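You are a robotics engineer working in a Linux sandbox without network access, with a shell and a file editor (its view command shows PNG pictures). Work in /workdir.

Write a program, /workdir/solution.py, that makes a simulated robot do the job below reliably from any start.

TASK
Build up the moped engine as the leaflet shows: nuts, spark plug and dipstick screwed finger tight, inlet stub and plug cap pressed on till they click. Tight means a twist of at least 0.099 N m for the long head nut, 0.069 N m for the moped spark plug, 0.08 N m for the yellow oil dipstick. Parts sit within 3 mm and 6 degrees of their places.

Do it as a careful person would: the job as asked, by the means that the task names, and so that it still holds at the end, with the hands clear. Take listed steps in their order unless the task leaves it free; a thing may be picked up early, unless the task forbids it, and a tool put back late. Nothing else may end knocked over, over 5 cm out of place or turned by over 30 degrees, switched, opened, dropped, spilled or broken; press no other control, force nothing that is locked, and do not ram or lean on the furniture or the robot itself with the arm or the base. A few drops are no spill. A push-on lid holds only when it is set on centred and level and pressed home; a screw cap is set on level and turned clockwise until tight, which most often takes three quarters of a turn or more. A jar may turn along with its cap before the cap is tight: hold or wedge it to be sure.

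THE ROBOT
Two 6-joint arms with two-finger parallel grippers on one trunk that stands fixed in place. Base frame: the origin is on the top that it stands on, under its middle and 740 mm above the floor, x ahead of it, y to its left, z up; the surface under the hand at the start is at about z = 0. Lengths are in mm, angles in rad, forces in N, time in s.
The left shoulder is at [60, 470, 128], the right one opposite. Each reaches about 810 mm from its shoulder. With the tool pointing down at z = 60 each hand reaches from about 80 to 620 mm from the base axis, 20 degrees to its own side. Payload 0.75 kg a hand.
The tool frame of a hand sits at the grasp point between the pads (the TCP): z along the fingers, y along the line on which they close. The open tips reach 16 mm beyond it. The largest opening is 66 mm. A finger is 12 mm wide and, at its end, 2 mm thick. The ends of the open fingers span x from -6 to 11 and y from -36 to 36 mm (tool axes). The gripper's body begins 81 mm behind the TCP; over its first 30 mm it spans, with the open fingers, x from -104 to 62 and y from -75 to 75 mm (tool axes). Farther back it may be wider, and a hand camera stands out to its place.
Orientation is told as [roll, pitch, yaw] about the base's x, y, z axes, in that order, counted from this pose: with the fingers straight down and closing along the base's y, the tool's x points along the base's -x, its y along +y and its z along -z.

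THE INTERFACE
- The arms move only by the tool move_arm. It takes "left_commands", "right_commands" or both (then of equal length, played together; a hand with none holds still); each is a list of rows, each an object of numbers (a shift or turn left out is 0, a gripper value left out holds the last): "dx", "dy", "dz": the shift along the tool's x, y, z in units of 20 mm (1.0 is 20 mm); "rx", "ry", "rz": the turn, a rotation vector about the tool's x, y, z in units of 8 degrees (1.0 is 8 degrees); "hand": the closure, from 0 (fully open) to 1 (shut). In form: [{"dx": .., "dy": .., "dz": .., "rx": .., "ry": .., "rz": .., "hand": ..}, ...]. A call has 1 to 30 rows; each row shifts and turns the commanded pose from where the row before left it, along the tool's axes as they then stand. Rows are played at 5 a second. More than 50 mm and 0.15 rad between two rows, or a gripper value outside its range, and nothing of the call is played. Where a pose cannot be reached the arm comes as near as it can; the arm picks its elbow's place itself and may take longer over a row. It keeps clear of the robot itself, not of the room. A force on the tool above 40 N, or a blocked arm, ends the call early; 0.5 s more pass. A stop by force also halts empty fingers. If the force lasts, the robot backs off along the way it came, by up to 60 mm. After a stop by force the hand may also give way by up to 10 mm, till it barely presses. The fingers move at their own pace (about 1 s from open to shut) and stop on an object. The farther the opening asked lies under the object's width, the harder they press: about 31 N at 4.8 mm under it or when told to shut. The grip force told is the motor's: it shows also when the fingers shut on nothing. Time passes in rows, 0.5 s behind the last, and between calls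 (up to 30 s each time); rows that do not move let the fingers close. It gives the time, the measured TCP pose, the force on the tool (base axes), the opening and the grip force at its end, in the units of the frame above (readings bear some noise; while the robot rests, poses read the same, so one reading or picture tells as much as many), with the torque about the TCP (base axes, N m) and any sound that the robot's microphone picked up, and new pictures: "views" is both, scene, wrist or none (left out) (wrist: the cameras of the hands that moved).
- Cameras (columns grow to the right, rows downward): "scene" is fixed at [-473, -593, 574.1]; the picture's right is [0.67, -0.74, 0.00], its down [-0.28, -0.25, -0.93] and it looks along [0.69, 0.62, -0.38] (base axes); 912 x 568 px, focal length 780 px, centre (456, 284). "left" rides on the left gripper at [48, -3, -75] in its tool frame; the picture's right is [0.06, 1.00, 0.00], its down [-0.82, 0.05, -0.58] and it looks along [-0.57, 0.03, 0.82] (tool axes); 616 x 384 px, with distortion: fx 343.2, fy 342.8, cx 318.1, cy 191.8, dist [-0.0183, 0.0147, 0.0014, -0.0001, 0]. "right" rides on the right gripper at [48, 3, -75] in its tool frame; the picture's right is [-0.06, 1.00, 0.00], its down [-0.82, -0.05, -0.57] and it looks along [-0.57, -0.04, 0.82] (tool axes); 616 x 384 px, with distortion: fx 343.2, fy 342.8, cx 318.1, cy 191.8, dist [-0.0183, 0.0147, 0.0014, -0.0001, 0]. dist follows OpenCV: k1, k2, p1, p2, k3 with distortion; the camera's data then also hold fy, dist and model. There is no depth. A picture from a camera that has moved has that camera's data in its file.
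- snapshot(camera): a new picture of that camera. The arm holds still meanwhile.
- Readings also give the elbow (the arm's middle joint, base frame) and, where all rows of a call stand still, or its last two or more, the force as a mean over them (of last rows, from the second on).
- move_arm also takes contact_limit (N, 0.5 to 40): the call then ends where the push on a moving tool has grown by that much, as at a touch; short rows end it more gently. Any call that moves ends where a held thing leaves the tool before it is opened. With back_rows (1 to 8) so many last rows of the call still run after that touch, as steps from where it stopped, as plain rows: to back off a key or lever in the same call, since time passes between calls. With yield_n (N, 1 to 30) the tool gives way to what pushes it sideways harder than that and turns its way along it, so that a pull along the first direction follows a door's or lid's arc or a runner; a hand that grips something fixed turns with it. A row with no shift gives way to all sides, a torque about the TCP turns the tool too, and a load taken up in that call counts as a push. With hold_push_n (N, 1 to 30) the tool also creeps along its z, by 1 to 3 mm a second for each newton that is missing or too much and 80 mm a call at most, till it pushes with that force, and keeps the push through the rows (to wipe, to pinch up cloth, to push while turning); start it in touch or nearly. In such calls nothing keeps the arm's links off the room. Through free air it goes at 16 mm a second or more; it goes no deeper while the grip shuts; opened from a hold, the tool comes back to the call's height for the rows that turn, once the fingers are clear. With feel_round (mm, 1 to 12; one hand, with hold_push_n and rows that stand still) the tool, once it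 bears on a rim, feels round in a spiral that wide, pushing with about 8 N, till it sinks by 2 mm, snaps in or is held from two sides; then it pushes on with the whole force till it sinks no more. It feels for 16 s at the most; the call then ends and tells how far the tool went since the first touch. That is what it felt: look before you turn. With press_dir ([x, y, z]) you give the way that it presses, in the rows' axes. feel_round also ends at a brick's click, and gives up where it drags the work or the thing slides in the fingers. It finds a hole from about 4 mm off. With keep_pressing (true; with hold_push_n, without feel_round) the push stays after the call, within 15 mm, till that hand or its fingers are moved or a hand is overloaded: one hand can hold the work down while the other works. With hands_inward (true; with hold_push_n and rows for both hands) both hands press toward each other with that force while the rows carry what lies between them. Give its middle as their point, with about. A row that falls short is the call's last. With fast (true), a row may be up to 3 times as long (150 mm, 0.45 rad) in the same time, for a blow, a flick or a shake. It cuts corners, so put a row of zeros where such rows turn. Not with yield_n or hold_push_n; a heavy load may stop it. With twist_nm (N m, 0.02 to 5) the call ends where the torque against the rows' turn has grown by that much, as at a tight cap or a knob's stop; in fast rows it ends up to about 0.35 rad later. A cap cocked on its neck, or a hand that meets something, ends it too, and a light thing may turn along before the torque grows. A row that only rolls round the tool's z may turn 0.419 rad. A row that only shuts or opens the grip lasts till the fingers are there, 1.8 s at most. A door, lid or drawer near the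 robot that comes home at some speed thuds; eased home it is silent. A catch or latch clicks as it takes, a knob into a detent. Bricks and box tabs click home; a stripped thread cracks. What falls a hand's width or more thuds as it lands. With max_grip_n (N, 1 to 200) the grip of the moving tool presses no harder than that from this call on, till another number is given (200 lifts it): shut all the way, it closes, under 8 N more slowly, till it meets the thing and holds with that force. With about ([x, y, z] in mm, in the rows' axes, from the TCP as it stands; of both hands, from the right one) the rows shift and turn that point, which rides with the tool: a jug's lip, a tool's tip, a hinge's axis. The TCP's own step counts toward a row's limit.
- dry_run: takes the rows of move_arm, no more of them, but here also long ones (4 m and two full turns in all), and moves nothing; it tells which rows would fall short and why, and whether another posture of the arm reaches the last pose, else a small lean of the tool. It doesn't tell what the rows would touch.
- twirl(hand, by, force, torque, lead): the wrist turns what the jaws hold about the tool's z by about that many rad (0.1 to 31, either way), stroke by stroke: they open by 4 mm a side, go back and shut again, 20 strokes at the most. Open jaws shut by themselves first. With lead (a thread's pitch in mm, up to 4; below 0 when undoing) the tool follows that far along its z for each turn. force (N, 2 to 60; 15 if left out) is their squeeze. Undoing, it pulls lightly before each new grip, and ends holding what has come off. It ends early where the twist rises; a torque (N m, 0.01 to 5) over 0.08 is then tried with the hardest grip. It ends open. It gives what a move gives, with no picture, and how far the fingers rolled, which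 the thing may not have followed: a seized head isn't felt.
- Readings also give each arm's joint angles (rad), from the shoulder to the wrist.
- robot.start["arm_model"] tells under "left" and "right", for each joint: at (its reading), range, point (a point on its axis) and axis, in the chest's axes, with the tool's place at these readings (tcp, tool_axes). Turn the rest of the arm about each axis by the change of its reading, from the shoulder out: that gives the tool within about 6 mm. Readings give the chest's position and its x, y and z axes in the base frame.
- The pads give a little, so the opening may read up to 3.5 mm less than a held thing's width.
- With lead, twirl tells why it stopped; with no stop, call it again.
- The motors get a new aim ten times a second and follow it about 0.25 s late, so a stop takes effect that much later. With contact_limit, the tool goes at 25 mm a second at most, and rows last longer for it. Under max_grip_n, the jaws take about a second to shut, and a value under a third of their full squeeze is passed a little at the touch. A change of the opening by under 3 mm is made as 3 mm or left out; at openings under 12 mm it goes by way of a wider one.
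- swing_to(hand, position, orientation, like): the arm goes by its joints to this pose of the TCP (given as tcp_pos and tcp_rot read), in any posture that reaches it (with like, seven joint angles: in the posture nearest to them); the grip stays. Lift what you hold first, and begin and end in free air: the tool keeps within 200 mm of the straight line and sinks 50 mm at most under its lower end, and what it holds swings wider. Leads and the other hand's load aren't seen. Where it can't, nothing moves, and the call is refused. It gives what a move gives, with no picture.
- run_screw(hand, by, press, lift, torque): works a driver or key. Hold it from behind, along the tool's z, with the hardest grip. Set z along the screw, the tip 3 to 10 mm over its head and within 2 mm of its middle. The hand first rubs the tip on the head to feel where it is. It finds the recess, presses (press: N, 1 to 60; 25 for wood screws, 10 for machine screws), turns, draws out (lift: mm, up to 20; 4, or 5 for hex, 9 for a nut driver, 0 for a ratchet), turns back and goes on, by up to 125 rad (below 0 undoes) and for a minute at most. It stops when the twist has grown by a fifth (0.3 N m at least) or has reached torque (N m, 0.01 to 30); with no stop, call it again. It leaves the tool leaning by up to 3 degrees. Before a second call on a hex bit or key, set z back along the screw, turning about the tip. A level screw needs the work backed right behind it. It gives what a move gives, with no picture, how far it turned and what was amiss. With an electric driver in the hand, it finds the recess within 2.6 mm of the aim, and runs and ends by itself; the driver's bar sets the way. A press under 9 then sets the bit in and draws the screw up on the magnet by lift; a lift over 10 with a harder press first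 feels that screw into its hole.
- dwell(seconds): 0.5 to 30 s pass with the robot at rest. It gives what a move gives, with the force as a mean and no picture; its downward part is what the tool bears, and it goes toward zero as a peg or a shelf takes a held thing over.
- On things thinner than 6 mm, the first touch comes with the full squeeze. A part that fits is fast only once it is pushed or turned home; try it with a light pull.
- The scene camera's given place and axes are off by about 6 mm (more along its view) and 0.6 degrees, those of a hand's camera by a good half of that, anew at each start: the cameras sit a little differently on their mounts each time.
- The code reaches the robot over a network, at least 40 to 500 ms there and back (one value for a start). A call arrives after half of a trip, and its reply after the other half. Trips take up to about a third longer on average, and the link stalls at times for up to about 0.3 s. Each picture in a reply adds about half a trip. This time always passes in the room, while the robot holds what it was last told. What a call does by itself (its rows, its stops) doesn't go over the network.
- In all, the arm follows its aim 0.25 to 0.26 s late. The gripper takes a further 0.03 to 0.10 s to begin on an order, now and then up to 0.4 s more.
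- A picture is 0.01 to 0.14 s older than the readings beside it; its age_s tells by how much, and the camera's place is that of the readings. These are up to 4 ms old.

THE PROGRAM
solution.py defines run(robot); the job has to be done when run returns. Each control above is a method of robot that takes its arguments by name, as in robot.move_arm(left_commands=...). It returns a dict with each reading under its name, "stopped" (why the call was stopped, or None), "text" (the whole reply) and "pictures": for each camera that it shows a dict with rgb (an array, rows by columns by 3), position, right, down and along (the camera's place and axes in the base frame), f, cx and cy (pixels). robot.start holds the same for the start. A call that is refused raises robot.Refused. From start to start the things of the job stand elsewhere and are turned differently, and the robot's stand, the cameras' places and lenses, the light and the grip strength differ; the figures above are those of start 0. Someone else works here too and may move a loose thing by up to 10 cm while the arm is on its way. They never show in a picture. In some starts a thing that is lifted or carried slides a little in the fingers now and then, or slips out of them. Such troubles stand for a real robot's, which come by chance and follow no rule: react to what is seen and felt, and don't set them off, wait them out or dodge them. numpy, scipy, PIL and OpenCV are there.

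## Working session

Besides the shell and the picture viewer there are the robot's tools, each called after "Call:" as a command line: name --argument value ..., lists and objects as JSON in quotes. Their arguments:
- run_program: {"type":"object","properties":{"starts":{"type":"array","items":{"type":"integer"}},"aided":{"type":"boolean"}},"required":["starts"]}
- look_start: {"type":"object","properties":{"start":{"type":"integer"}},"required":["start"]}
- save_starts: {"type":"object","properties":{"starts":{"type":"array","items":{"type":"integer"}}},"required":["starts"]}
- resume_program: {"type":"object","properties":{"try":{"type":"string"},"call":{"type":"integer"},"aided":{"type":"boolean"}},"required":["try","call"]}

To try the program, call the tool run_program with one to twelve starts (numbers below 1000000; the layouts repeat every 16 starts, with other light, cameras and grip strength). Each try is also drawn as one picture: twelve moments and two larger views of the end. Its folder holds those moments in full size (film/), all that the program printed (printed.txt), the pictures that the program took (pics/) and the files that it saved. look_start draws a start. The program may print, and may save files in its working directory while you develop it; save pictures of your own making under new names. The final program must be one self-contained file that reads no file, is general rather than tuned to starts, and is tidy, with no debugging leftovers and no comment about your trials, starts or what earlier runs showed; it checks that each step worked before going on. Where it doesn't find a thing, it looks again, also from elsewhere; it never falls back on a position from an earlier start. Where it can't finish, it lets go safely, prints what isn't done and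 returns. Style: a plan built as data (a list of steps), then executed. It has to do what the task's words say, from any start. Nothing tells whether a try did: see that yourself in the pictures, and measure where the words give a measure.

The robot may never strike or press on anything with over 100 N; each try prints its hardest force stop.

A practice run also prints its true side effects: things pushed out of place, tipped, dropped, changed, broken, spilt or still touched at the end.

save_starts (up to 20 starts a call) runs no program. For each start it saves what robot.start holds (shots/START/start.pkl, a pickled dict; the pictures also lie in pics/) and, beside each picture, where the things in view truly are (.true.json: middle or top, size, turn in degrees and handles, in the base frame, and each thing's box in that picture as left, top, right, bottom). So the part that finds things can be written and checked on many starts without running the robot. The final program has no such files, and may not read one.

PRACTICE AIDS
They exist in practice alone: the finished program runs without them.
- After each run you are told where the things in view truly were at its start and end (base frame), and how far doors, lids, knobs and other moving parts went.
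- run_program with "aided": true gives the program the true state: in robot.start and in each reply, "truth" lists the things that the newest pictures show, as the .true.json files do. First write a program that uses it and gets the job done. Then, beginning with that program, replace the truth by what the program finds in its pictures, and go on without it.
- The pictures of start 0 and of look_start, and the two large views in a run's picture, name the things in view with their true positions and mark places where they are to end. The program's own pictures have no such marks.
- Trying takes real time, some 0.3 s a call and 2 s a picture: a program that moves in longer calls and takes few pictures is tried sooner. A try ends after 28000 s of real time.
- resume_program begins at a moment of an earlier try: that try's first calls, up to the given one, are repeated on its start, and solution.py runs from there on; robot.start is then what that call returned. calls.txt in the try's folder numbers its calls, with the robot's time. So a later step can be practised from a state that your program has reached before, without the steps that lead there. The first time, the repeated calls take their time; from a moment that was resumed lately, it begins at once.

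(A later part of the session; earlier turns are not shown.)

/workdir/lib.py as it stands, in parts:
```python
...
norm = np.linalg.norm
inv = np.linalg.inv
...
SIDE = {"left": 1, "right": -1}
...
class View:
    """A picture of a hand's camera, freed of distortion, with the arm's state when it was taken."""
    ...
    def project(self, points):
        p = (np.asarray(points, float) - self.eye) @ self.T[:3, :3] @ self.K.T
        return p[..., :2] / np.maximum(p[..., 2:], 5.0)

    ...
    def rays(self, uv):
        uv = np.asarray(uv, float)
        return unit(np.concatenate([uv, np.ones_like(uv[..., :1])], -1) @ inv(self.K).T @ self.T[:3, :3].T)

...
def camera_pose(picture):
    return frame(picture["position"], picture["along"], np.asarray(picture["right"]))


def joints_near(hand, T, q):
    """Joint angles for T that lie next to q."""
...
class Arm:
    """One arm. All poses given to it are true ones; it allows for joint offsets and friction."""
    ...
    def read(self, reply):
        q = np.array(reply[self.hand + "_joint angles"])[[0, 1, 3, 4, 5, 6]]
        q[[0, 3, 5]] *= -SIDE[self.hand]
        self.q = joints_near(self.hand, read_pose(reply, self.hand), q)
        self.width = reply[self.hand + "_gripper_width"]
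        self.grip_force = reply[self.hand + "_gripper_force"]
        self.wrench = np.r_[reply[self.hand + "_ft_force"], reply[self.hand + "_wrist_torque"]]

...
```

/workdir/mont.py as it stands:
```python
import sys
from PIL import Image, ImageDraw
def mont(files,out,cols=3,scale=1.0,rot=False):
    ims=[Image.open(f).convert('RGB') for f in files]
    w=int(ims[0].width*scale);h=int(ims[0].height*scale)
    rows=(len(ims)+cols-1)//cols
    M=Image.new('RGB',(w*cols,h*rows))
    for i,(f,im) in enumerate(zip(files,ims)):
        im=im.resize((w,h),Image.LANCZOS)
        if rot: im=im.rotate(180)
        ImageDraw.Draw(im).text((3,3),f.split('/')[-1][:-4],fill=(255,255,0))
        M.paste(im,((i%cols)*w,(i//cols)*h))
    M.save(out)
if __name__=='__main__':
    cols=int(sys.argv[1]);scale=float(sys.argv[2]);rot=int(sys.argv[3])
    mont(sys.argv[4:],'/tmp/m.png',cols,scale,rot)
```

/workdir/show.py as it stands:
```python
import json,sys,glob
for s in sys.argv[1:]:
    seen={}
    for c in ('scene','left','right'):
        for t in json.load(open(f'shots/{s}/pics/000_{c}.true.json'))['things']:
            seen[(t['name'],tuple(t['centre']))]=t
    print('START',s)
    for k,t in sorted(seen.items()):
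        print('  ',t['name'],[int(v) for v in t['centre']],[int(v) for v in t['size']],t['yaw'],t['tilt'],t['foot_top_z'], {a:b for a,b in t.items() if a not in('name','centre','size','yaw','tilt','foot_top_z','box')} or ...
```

View /workdir/start0/pics/000_scene.png

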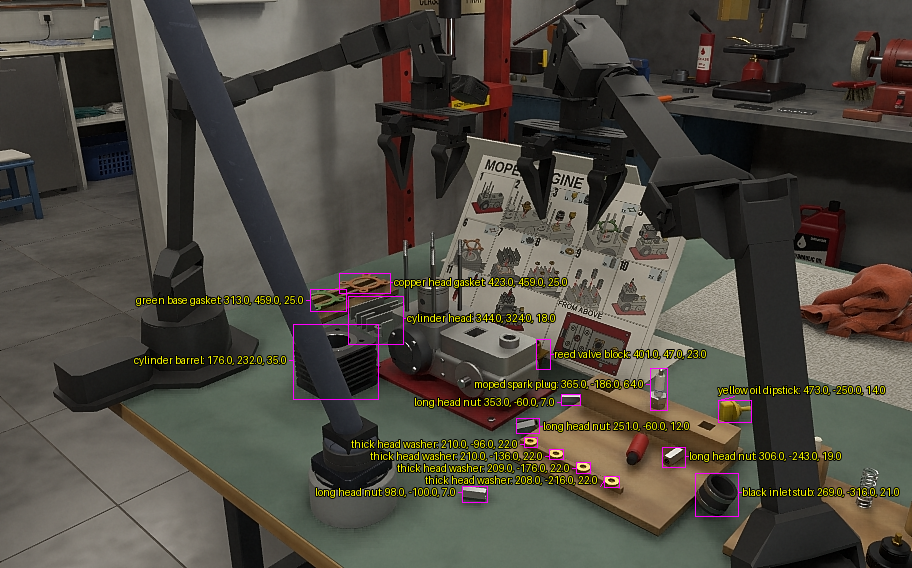

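```bash
cd /workdir && ls runs/010_start1/pics | grep png | tr '\n' ' '; echo; ls runs/009_start0/pics | grep png | tr '\n' ' '; cat runs/010_start1/printed.txt | head -60; python3 show.py 1 0
```

```text
000_left.png 000_right.png 000_scene.png 003_left.png 004_left.png 006_left.png 007_left.png 009_left.png 010_left.png 011_left.png 013_left.png 014_left.png 017_right.png 019_right.png 020_right.png 022_right.png 023_right.png 025_right.png 026_right.png 027_right.png 029_right.png 032_left.png 034_left.png 035_left.png 037_left.png 039_left.png 041_left.png 042_left.png 044_left.png 046_left.png 048_left.png 049_left.png 051_left.png 052_left.png 055_left.png 057_left.png 058_left.png 060_left.png 061_left.png 064_right.png 065_right.png 067_right.png 068_right.png 069_right.png 071_right.png 072_right.png 073_right.png 075_right.png 076_right.png 077_right.png 079_right.png 080_right.png 081_right.png 083_right.png 
000_left.png 000_right.png 000_scene.png 003_left.png 005_left.png 006_left.png 008_left.png 009_left.png 011_left.png 012_left.png 014_left.png 015_left.png 018_right.png 020_right.png 021_right.png 023_right.png 024_right.png 026_right.png 027_right.png 029_right.png 030_right.png 033_right.png 035_right.png 036_right.png 038_right.png 042_right.png 043_right.png 044_right.png 046_right.png 047_right.png 049_right.png 050_right.png 052_right.png 054_right.png {'left': np.int64(1616), 'right': np.int64(1378)}
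23 left (150, 224, 40) 0 15 [126.2  222.87 159.87]
24 left (150, 224, 40) 90 -10 [150.83 157.98 130.75]
25 left (150, 224, 40) 20 -25 [ 68.28 193.38 110.56]
26 left (150, 224, 40) -70 -15 [118.75 305.65 139.17]
27 left (324, 265, 18) 0 25 [322.56 264.48 120.23]
28 left (324, 265, 18) -60 0 [298.65 307.25 118.83]
29 left (324, 265, 18) 30 -10 [272.46 234.64 100.91]
30 left (324, 265, 18) -120 -10 [353.46 317.06 100.91]
31 left (349, 432, 25) 0 25 [349.32 432.4   97.29]
32 left (349, 432, 25) 60 0 [331.42 401.73  99.45]
33 left (349, 432, 25) -60 -10 [325.38 473.1   92.24]
34 left (458, 443, 25) 0 20 [452.02 443.4   97.05]
35 left (458, 443, 25) -30 -20 [407.5  472.26  82.99]
37 left (125, 57, 7) -40 10 [116.38  65.55  57.94]
38 left (125, 57, 7) -90 0 [125.7   82.51  63.86]
39 left (290, 80, 120) 0 -30 [154.36  77.64 208.89]
40 left (290, 80, 120) -35 -30 [163.24 165.13 219.37]
41 left (290, 80, 120) -75 -25 [250.01 217.76 232.3 ]
43 right (134, -90, 23) 60 20 [131.9  -92.42  82.53]
44 right (134, -90, 23) 90 -15 [ 133.39 -126.72   69.96]
45 right (134, -90, 23) 130 -15 [ 157.14 -118.52   69.96]
46 right (134, -90, 23) 40 -20 [  96.56 -120.34   73.17]
47 right (172, -244, 16) 0 20 [ 168.85 -243.39   75.53]
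48 right (172, -244, 16) 60 -15 [ 153.11 -275.5    62.96]
49 right (172, -244, 16) 20 -20 [ 133.57 -257.34   59.58]
50 right (381, -240, 65) 0 -25 [ 328.62 -239.18  110.78]
51 right (381, -240, 65) 50 -20 [ 349.39 -276.39  115.17]
52 right (381, -240, 65) -30 0 [ 357.06 -225.22  128.63]
53 right (406, -79, 24) 50 0 [ 377.53 -110.64  113.93]
54 right (406, -79, 24) 70 -10 [ 384.94 -132.53  105.18]
55 right (290, -20, 80) 40 -25 [205.15 -88.14 167.19]
56 right (290, -20, 80) 75 -15 [269.92 -88.41 163.08]
57 right (290, -20, 80) 50 15 [277.42 -32.7  177.87]
START 1
   black inlet stub [172, -244, 16] [36, 36, 32] -81.0 0 [0.0, 32.0] 
   copper head gasket [458, 443, 25] [73, 71, 2] -84.0 0 [24.0, 26.0] 
   cylinder barrel [150, 224, 35] [112, 92, 70] 47.0 0 [0.0, 70.0] 
   cylinder head [324, 265, 18] [92, 92, 36] -65.0 0 [0.0, 36.0] 
   green base gasket [349, 432, 25] [73, 71, 2] -84.0 0 [24.0, 26.0] 
   long head nut [125, 57, 7] [13, 15, 27] 137.0 90 [0.0, 13.0] 
   long head nut [146, 121, 7] [13, 15, 27] 104.0 90 [0.0, 13.0] 
   long head nut [154, -13, 7] [13, 15, 27] -129.0 90 [0.0, 13.0] 
   long head nut [315, -317, 19] [13, 15, 27] 85.0 90 [12.0, 25.0] 
   moped spark plug [381, -240, 64] [24, 21, 67] -90.0 0 [30.0, 97.0] 
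   reed valve block [134, -90, 23] [36, 42, 45] 28.0 0 [0.0, 45.0] 
   thick head washer [225, -272, 22] [17, 17, 3] -90.0 0 [20.0, 23.0] 
   thick head washer [225, -232, 22] [17, 17, 3] -90.0 0 [20.0, 23.0] 
   thick head washer [225, -192, 22] [17, 17, 3] -90.0 0 [20.0, 23.0] 
   thick head washer [225, -152, 22] [17, 17, 3] -90.0 0 [20.0, 23.0] 
   yellow oil dipstick [406, -79, 24] [28, 28, 48] -9.0 180 [0.0, 48.0] 
START 0
   black inlet stub [269, -316, 21] [36, 36, 32] 55.0 21 [-3.0, 45.0] 
   copper head gasket [423, 459, 25] [73, 71, 2] -90.0 0 [24.0, 26.0] 
   cylinder barrel [176, 232, 35] [112, 92, 70] 179.0 0 [0.0, 70.0] 
   cylinder head [344, 324, 18] [92, 92, 36] -95.0 0 [0.0, 36.0] 
   green base gasket [313, 459, 25] [73, 71, 2] -90.0 0 [24.0, 26.0] 
   long head nut [98, -100, 7] [13, 15, 27] 29.0 90 [0.0, 13.0] 
   long head nut [251, -60, 12] [13, 15, 27] 89.0 65 [-1.0, 25.0] 
   long head nut [306, -243, 19] [13, 15, 27] 69.0 90 [12.0, 25.0] 
   long head nut [353, -60, 7] [13, 15, 27] 41.0 90 [-3.0, 16.0] 
   moped spark plug [365, -186, 64] [24, 21, 67] -91.0 0 [30.0, 97.0] 
   reed valve block [401, 47, 23] [36, 42, 45] -178.0 0 [0.0, 45.0] 
   thick head washer [208, -216, 22] [17, 17, 3] -91.0 0 [20.0, 23.0] 
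   thick head washer [209, -176, 22] [17, 17, 3] -91.0 0 [20.0, 23.0] 
   thick head washer [210, -136, 22] [17, 17, 3] -91.0 0 [20.0, 23.0] 
   thick head washer [210, -96, 22] [17, 17, 3] -91.0 0 [20.0, 23.0] 
   yellow oil dipstick [473, -250, 14] [28, 28, 48] -34.0 90 [0.0, 28.0] 
```

```bash
cd /workdir/runs/010_start1/pics && python3 /workdir/mont.py 3 1.0 1 064_right.png 065_right.png 067_right.png 068_right.png 069_right.png 071_right.png 072_right.png 073_right.png 075_right.png && cp /tmp/m.png /tmp/m1.png && python3 /workdir/mont.py 3 1.0 1 076_right.png 077_right.png 079_right.png 080_right.png 081_right.png 083_right.png 058_left.png 060_left.png 061_left.png && cp /tmp/m.png /tmp/m2.png; cd /workdir/runs/009_start0/pics;  python3 /workdir/mont.py 3 1.0 1 033_right.png 035_right.png 036_right.png 038_right.png 042_right.png 043_right.png 044_right.png 046_right.png 047_right.png 049_right.png 052_right.png 054_right.png && cp /tmp/m.png /tmp/m3.png
```

```text
(no output)
```

View /tmp/m1.png

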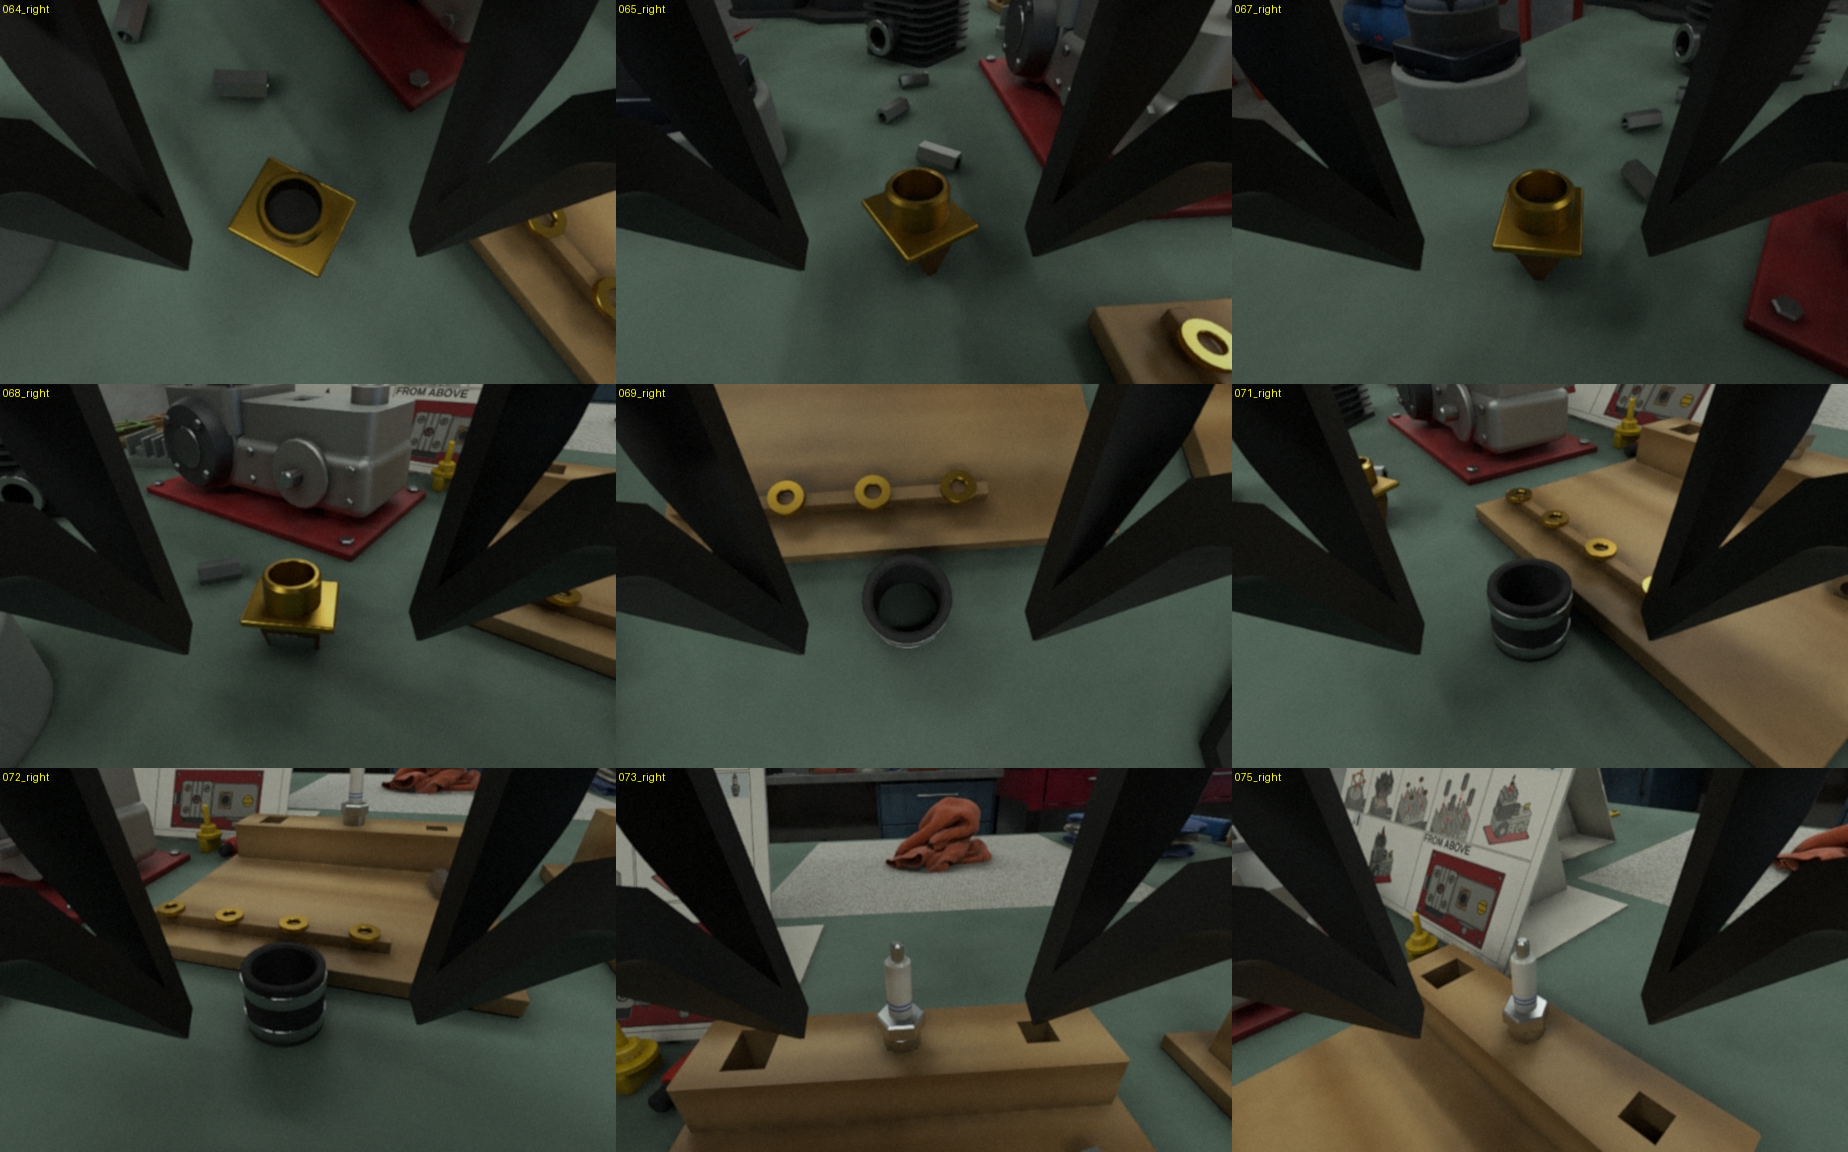

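View /tmp/m2.png

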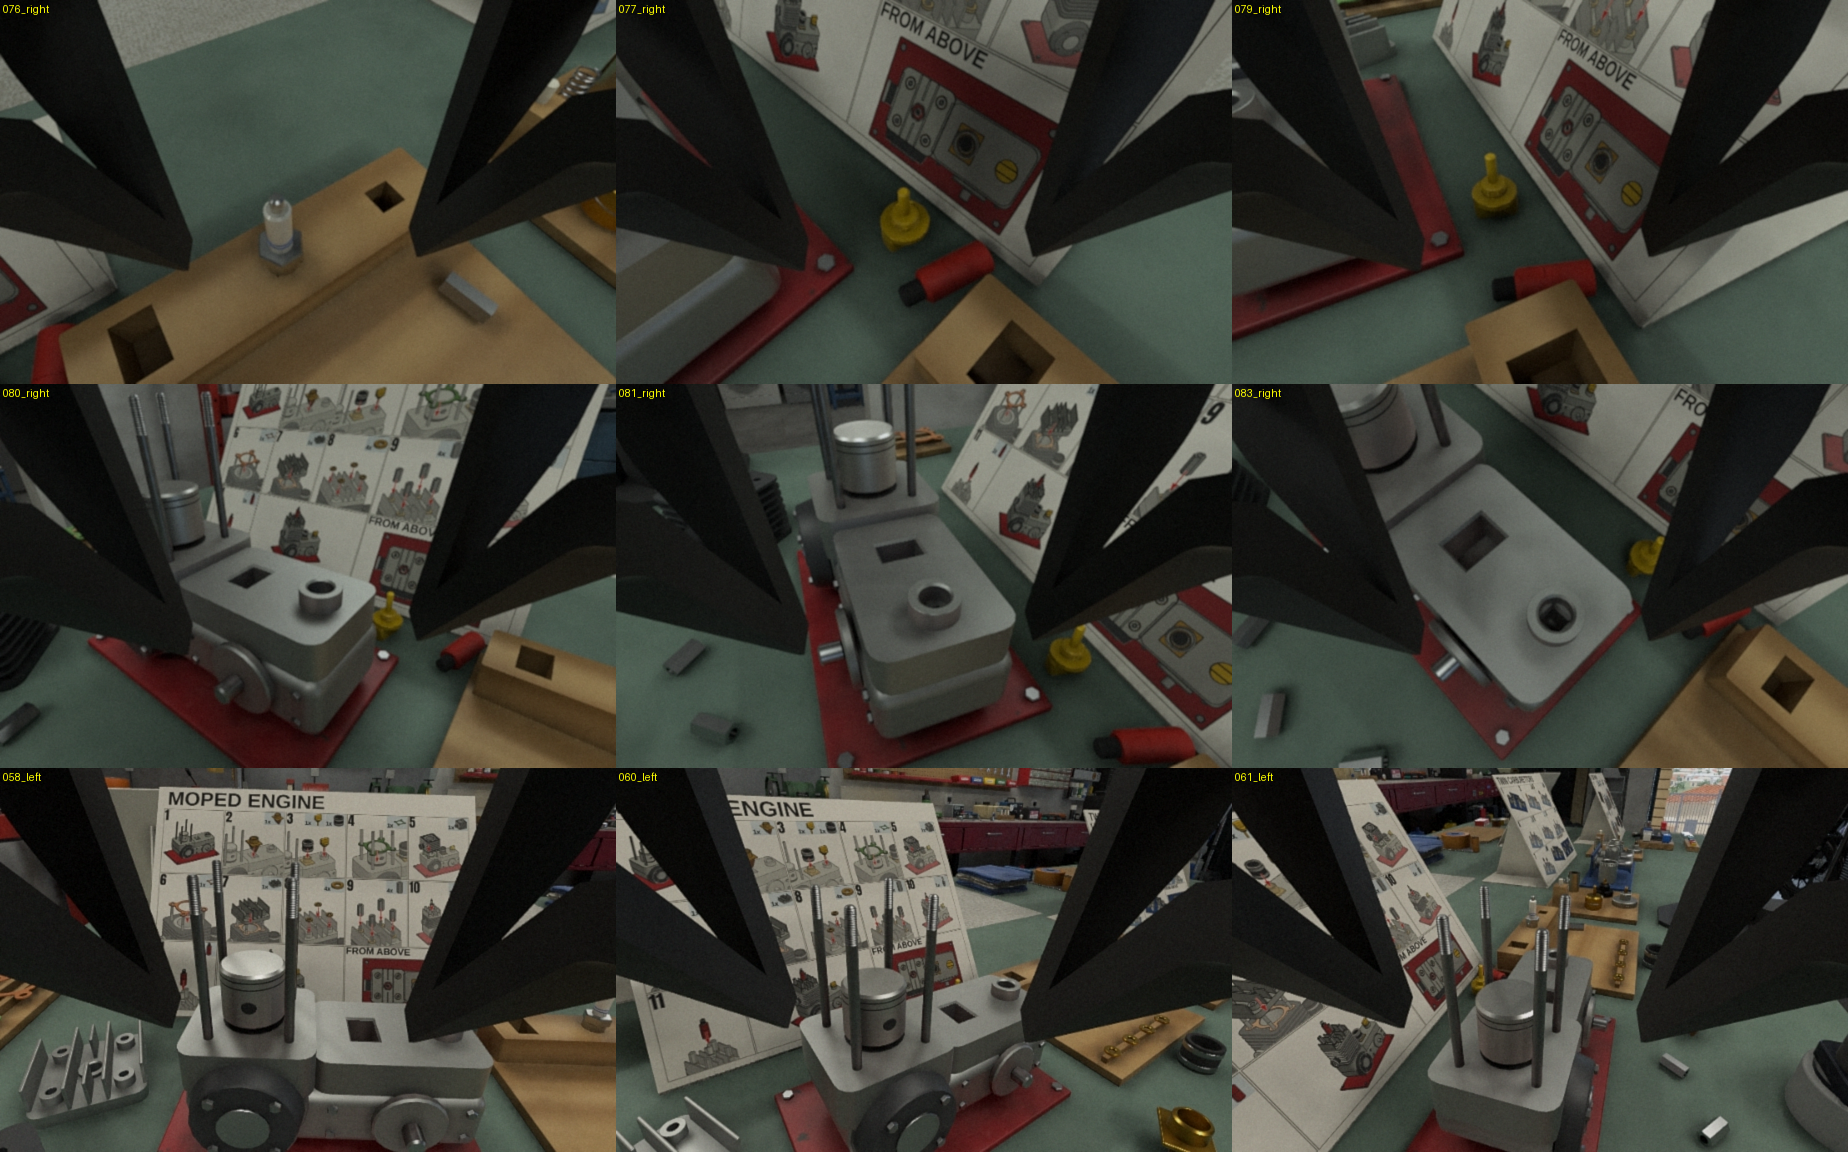

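View /tmp/m3.png

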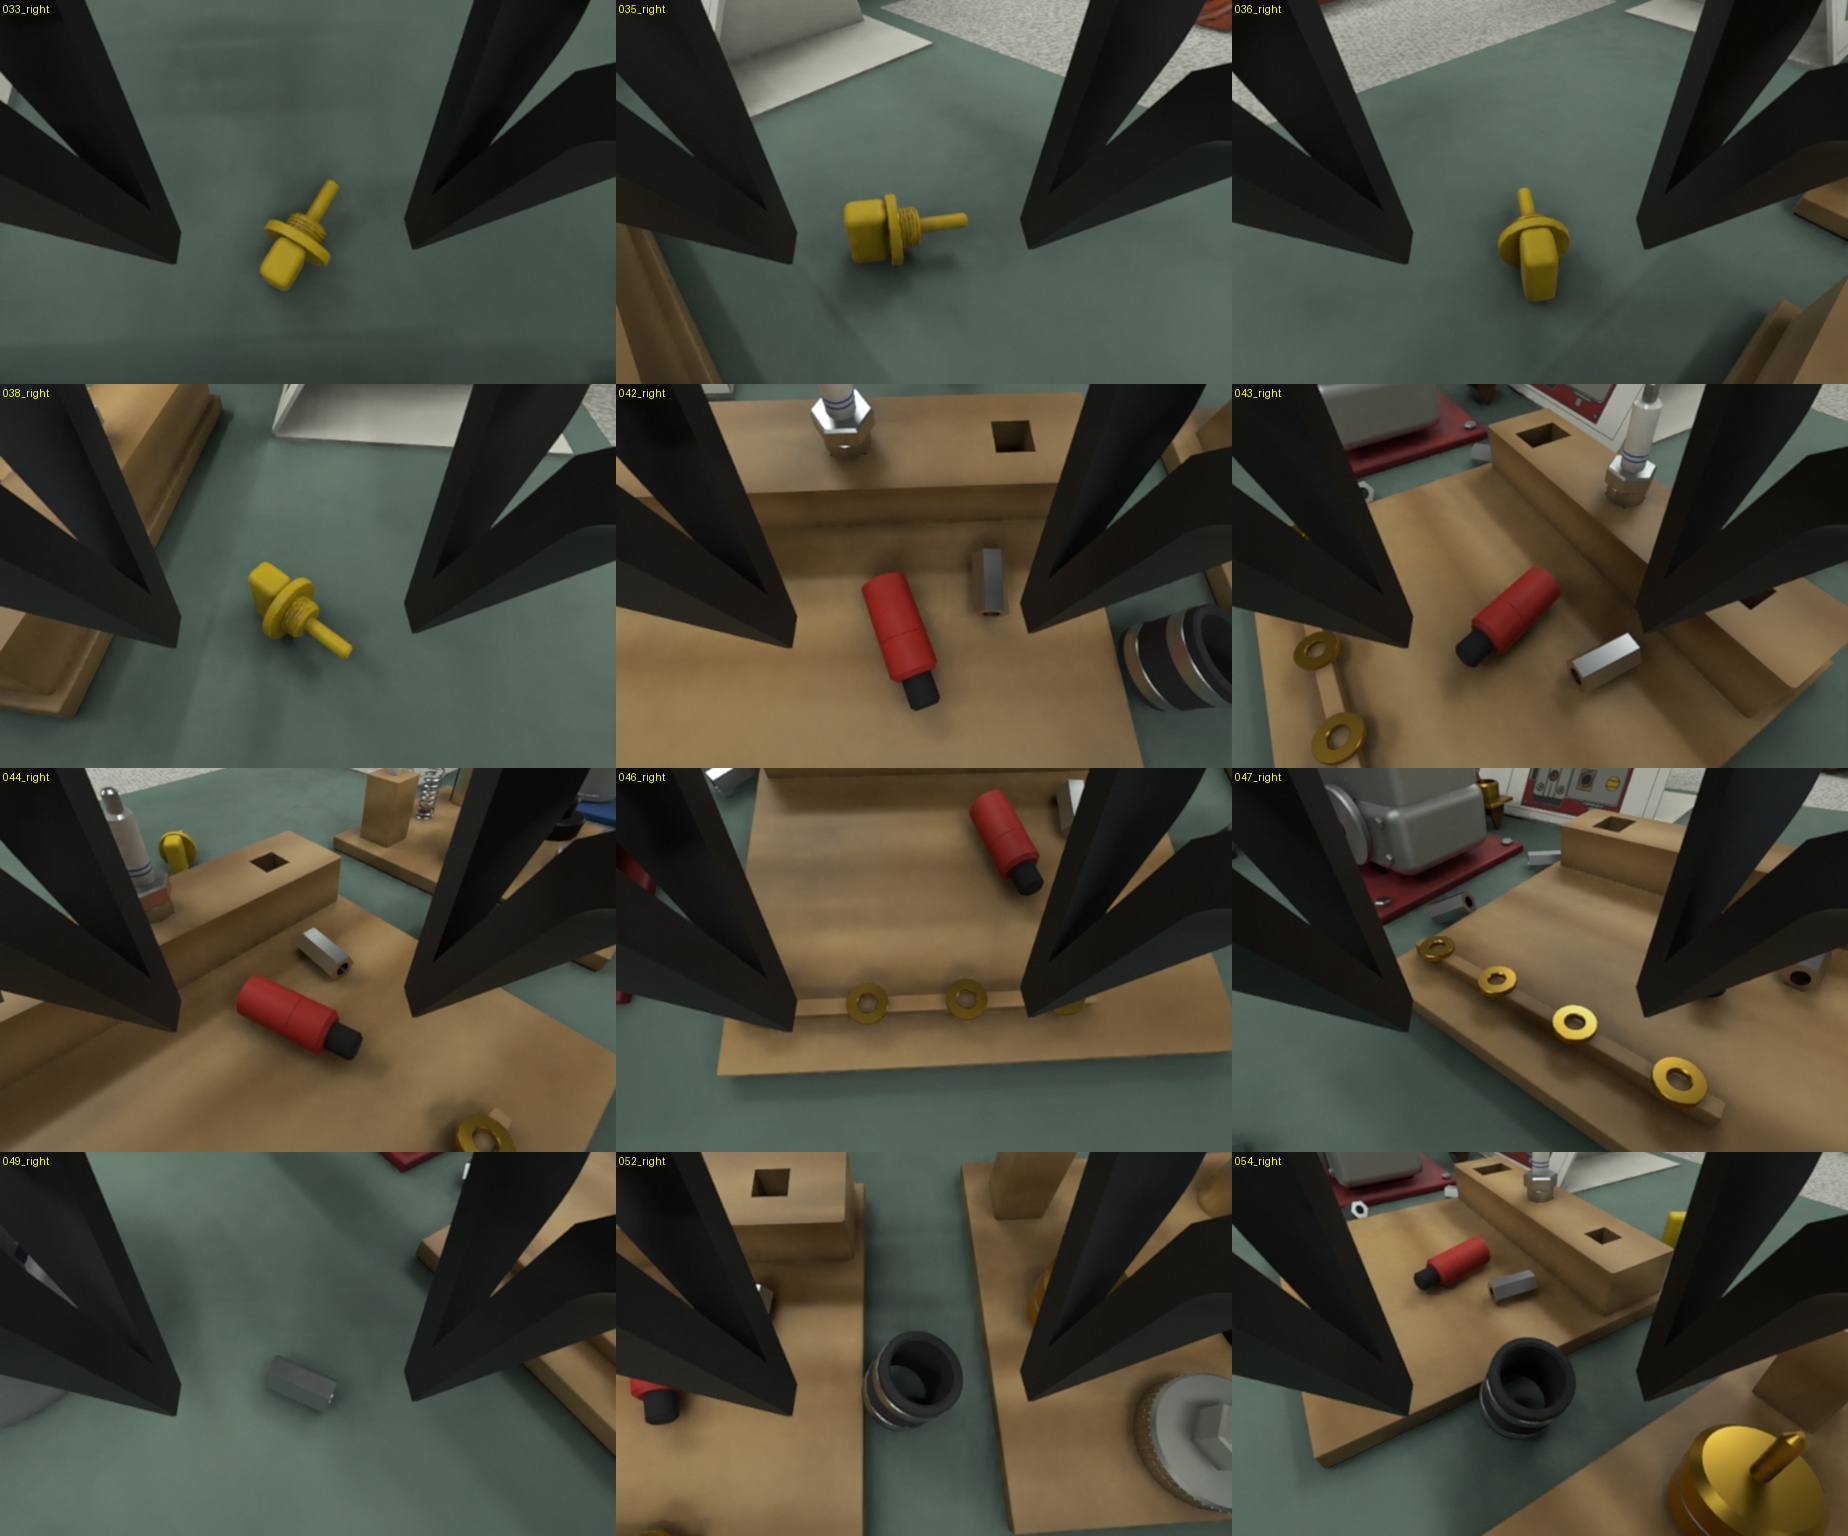

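```bash
cd /workdir && cat > off.py <<'EOF'
"""offline: rebuild Views from a run's log"""
import pickle, numpy as np, cv2
from lib import *
import lib
np.set_printoptions(suppress=True,linewidth=200,precision=2)
class Fake:
    def __init__(s,start): s.start=start
def load(run):
    log=pickle.load(open(f'/workdir/runs/{run}/log.pkl','rb')); cal=pickle.load(open(f'/workdir/runs/{run}/cal.pkl','rb'))
    r=Fake(log[0][2]); arms={}
    for h in SIDE:
        a=arms[h]=Arm(r,h,arms); a.offsets,a.mount,a.told_mount=cal[h]
    V={}
    for i,(n,kw,rep) in enumerate(log[1:],1):
        for h,p in rep.get('pictures',{}).items():
            if h in arms:
                a=arms[h]; a.read(rep); a.q=joints_near(h,camera_pose(p)@inv(a.told_mount),a.q); V[i]=View(a,p)
    return V,log
def tri(obs):
    """obs: (view,u,v) in rot180 raw picture coords"""
    A=np.zeros((3,3));b=np.zeros(3)
    for v,x,y in obs:
        d=v.rays([615-x,383-y]); M=np.eye(3)-np.outer(d,d); A+=M; b+=M@v.eye
    P=np.linalg.solve(A,b)
    return P,max(norm(v.project(P)-[615-x,383-y]) for v,x,y in obs)
EOF
cat > /tmp/t1.py <<'EOF'
import sys; sys.path.insert(0,'/workdir')
from off import *
V,log=load('010_start1')
o={39:(0,768),40:(616,768),41:(1232,768),55:(0,384),56:(616,384),57:(1232,384)}
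def T(name,*a):
    P,e=tri([(V[i],x-o[i][0],y-o[i][1]) for i,x,y in a]); print(name,P,round(e,1)); return P
T('stud nl',(39,194,877),(40,851,906),(41,1541,931))
T('stud fl',(39,217,861),(40,816,887),(41,1443,916))
T('stud nr',(39,292,877),(40,934,896),(41,1565,896))
T('stud fr',(39,294,863),(40,889,880),(41,1484,887))
T('piston top',(39,253,967),(40,874,982),(41,1506,995),(56,864,432))
T('stud foot nl',(39,208,1038),(40,857,1067),(41,1537,1085))
T('pocket',(39,364,1030),(40,958,1012),(55,250,577),(56,900,550),(57,1475,541))
T('filler',(40,1005,985),(55,321,588),(56,934,597),(57,1555,612))
T('pocket c1',(55,229,580),(56,881,562),(57,1468,572))
T('pocket c2',(55,256,566),(56,914,538),(57,1482,510))
T('pocket c3',(55,272,576),(56,924,553),(57,1508,536))
T('pocket c4',(55,246,588),(56,876,546),(57,1442,544))
T('plate',(55,398,656),(56,1050,706),(57,1640,606))
T('bolt',(55,384,655),(56,1032,693))
T('plate2',(40,776,1095),(39,188,1090))
EOF
python3 /tmp/t1.py
```

```text
stud nl [266.66 136.57 209.8 ] 1.6
stud fl [322.   137.77 209.65] 0.6
stud nr [266.92  81.37 210.42] 1.2
stud fr [322.65  82.84 209.69] 1.2
piston top [295.96 109.33 142.36] 3.5
stud foot nl [264.95 137.8   99.18] 1.3
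pocket [294.72  26.1   90.77] 2.4
filler [296.37 -33.76 101.53] 2.3
pocket c1 [278.3   18.93  94.46] 13.5
pocket c2 [310.97  38.76  89.29] 2.2
pocket c3 [310.59  19.17  87.73] 3.2
pocket c4 [282.98  31.18  90.88] 13.1
plate [370.93 -63.47   3.71] 2.4
bolt [359.01 -56.23  11.62] 0.8
plate2 [322.21 179.39  19.13] 25.6
```

```bash
cd /workdir/runs/010_start1/pics && python3 /workdir/mont.py 3 1.0 1 032_left.png 034_left.png 035_left.png 037_left.png 039_left.png 041_left.png 042_left.png 044_left.png 046_left.png 048_left.png 049_left.png 051_left.png
```

```text
(no output)
```

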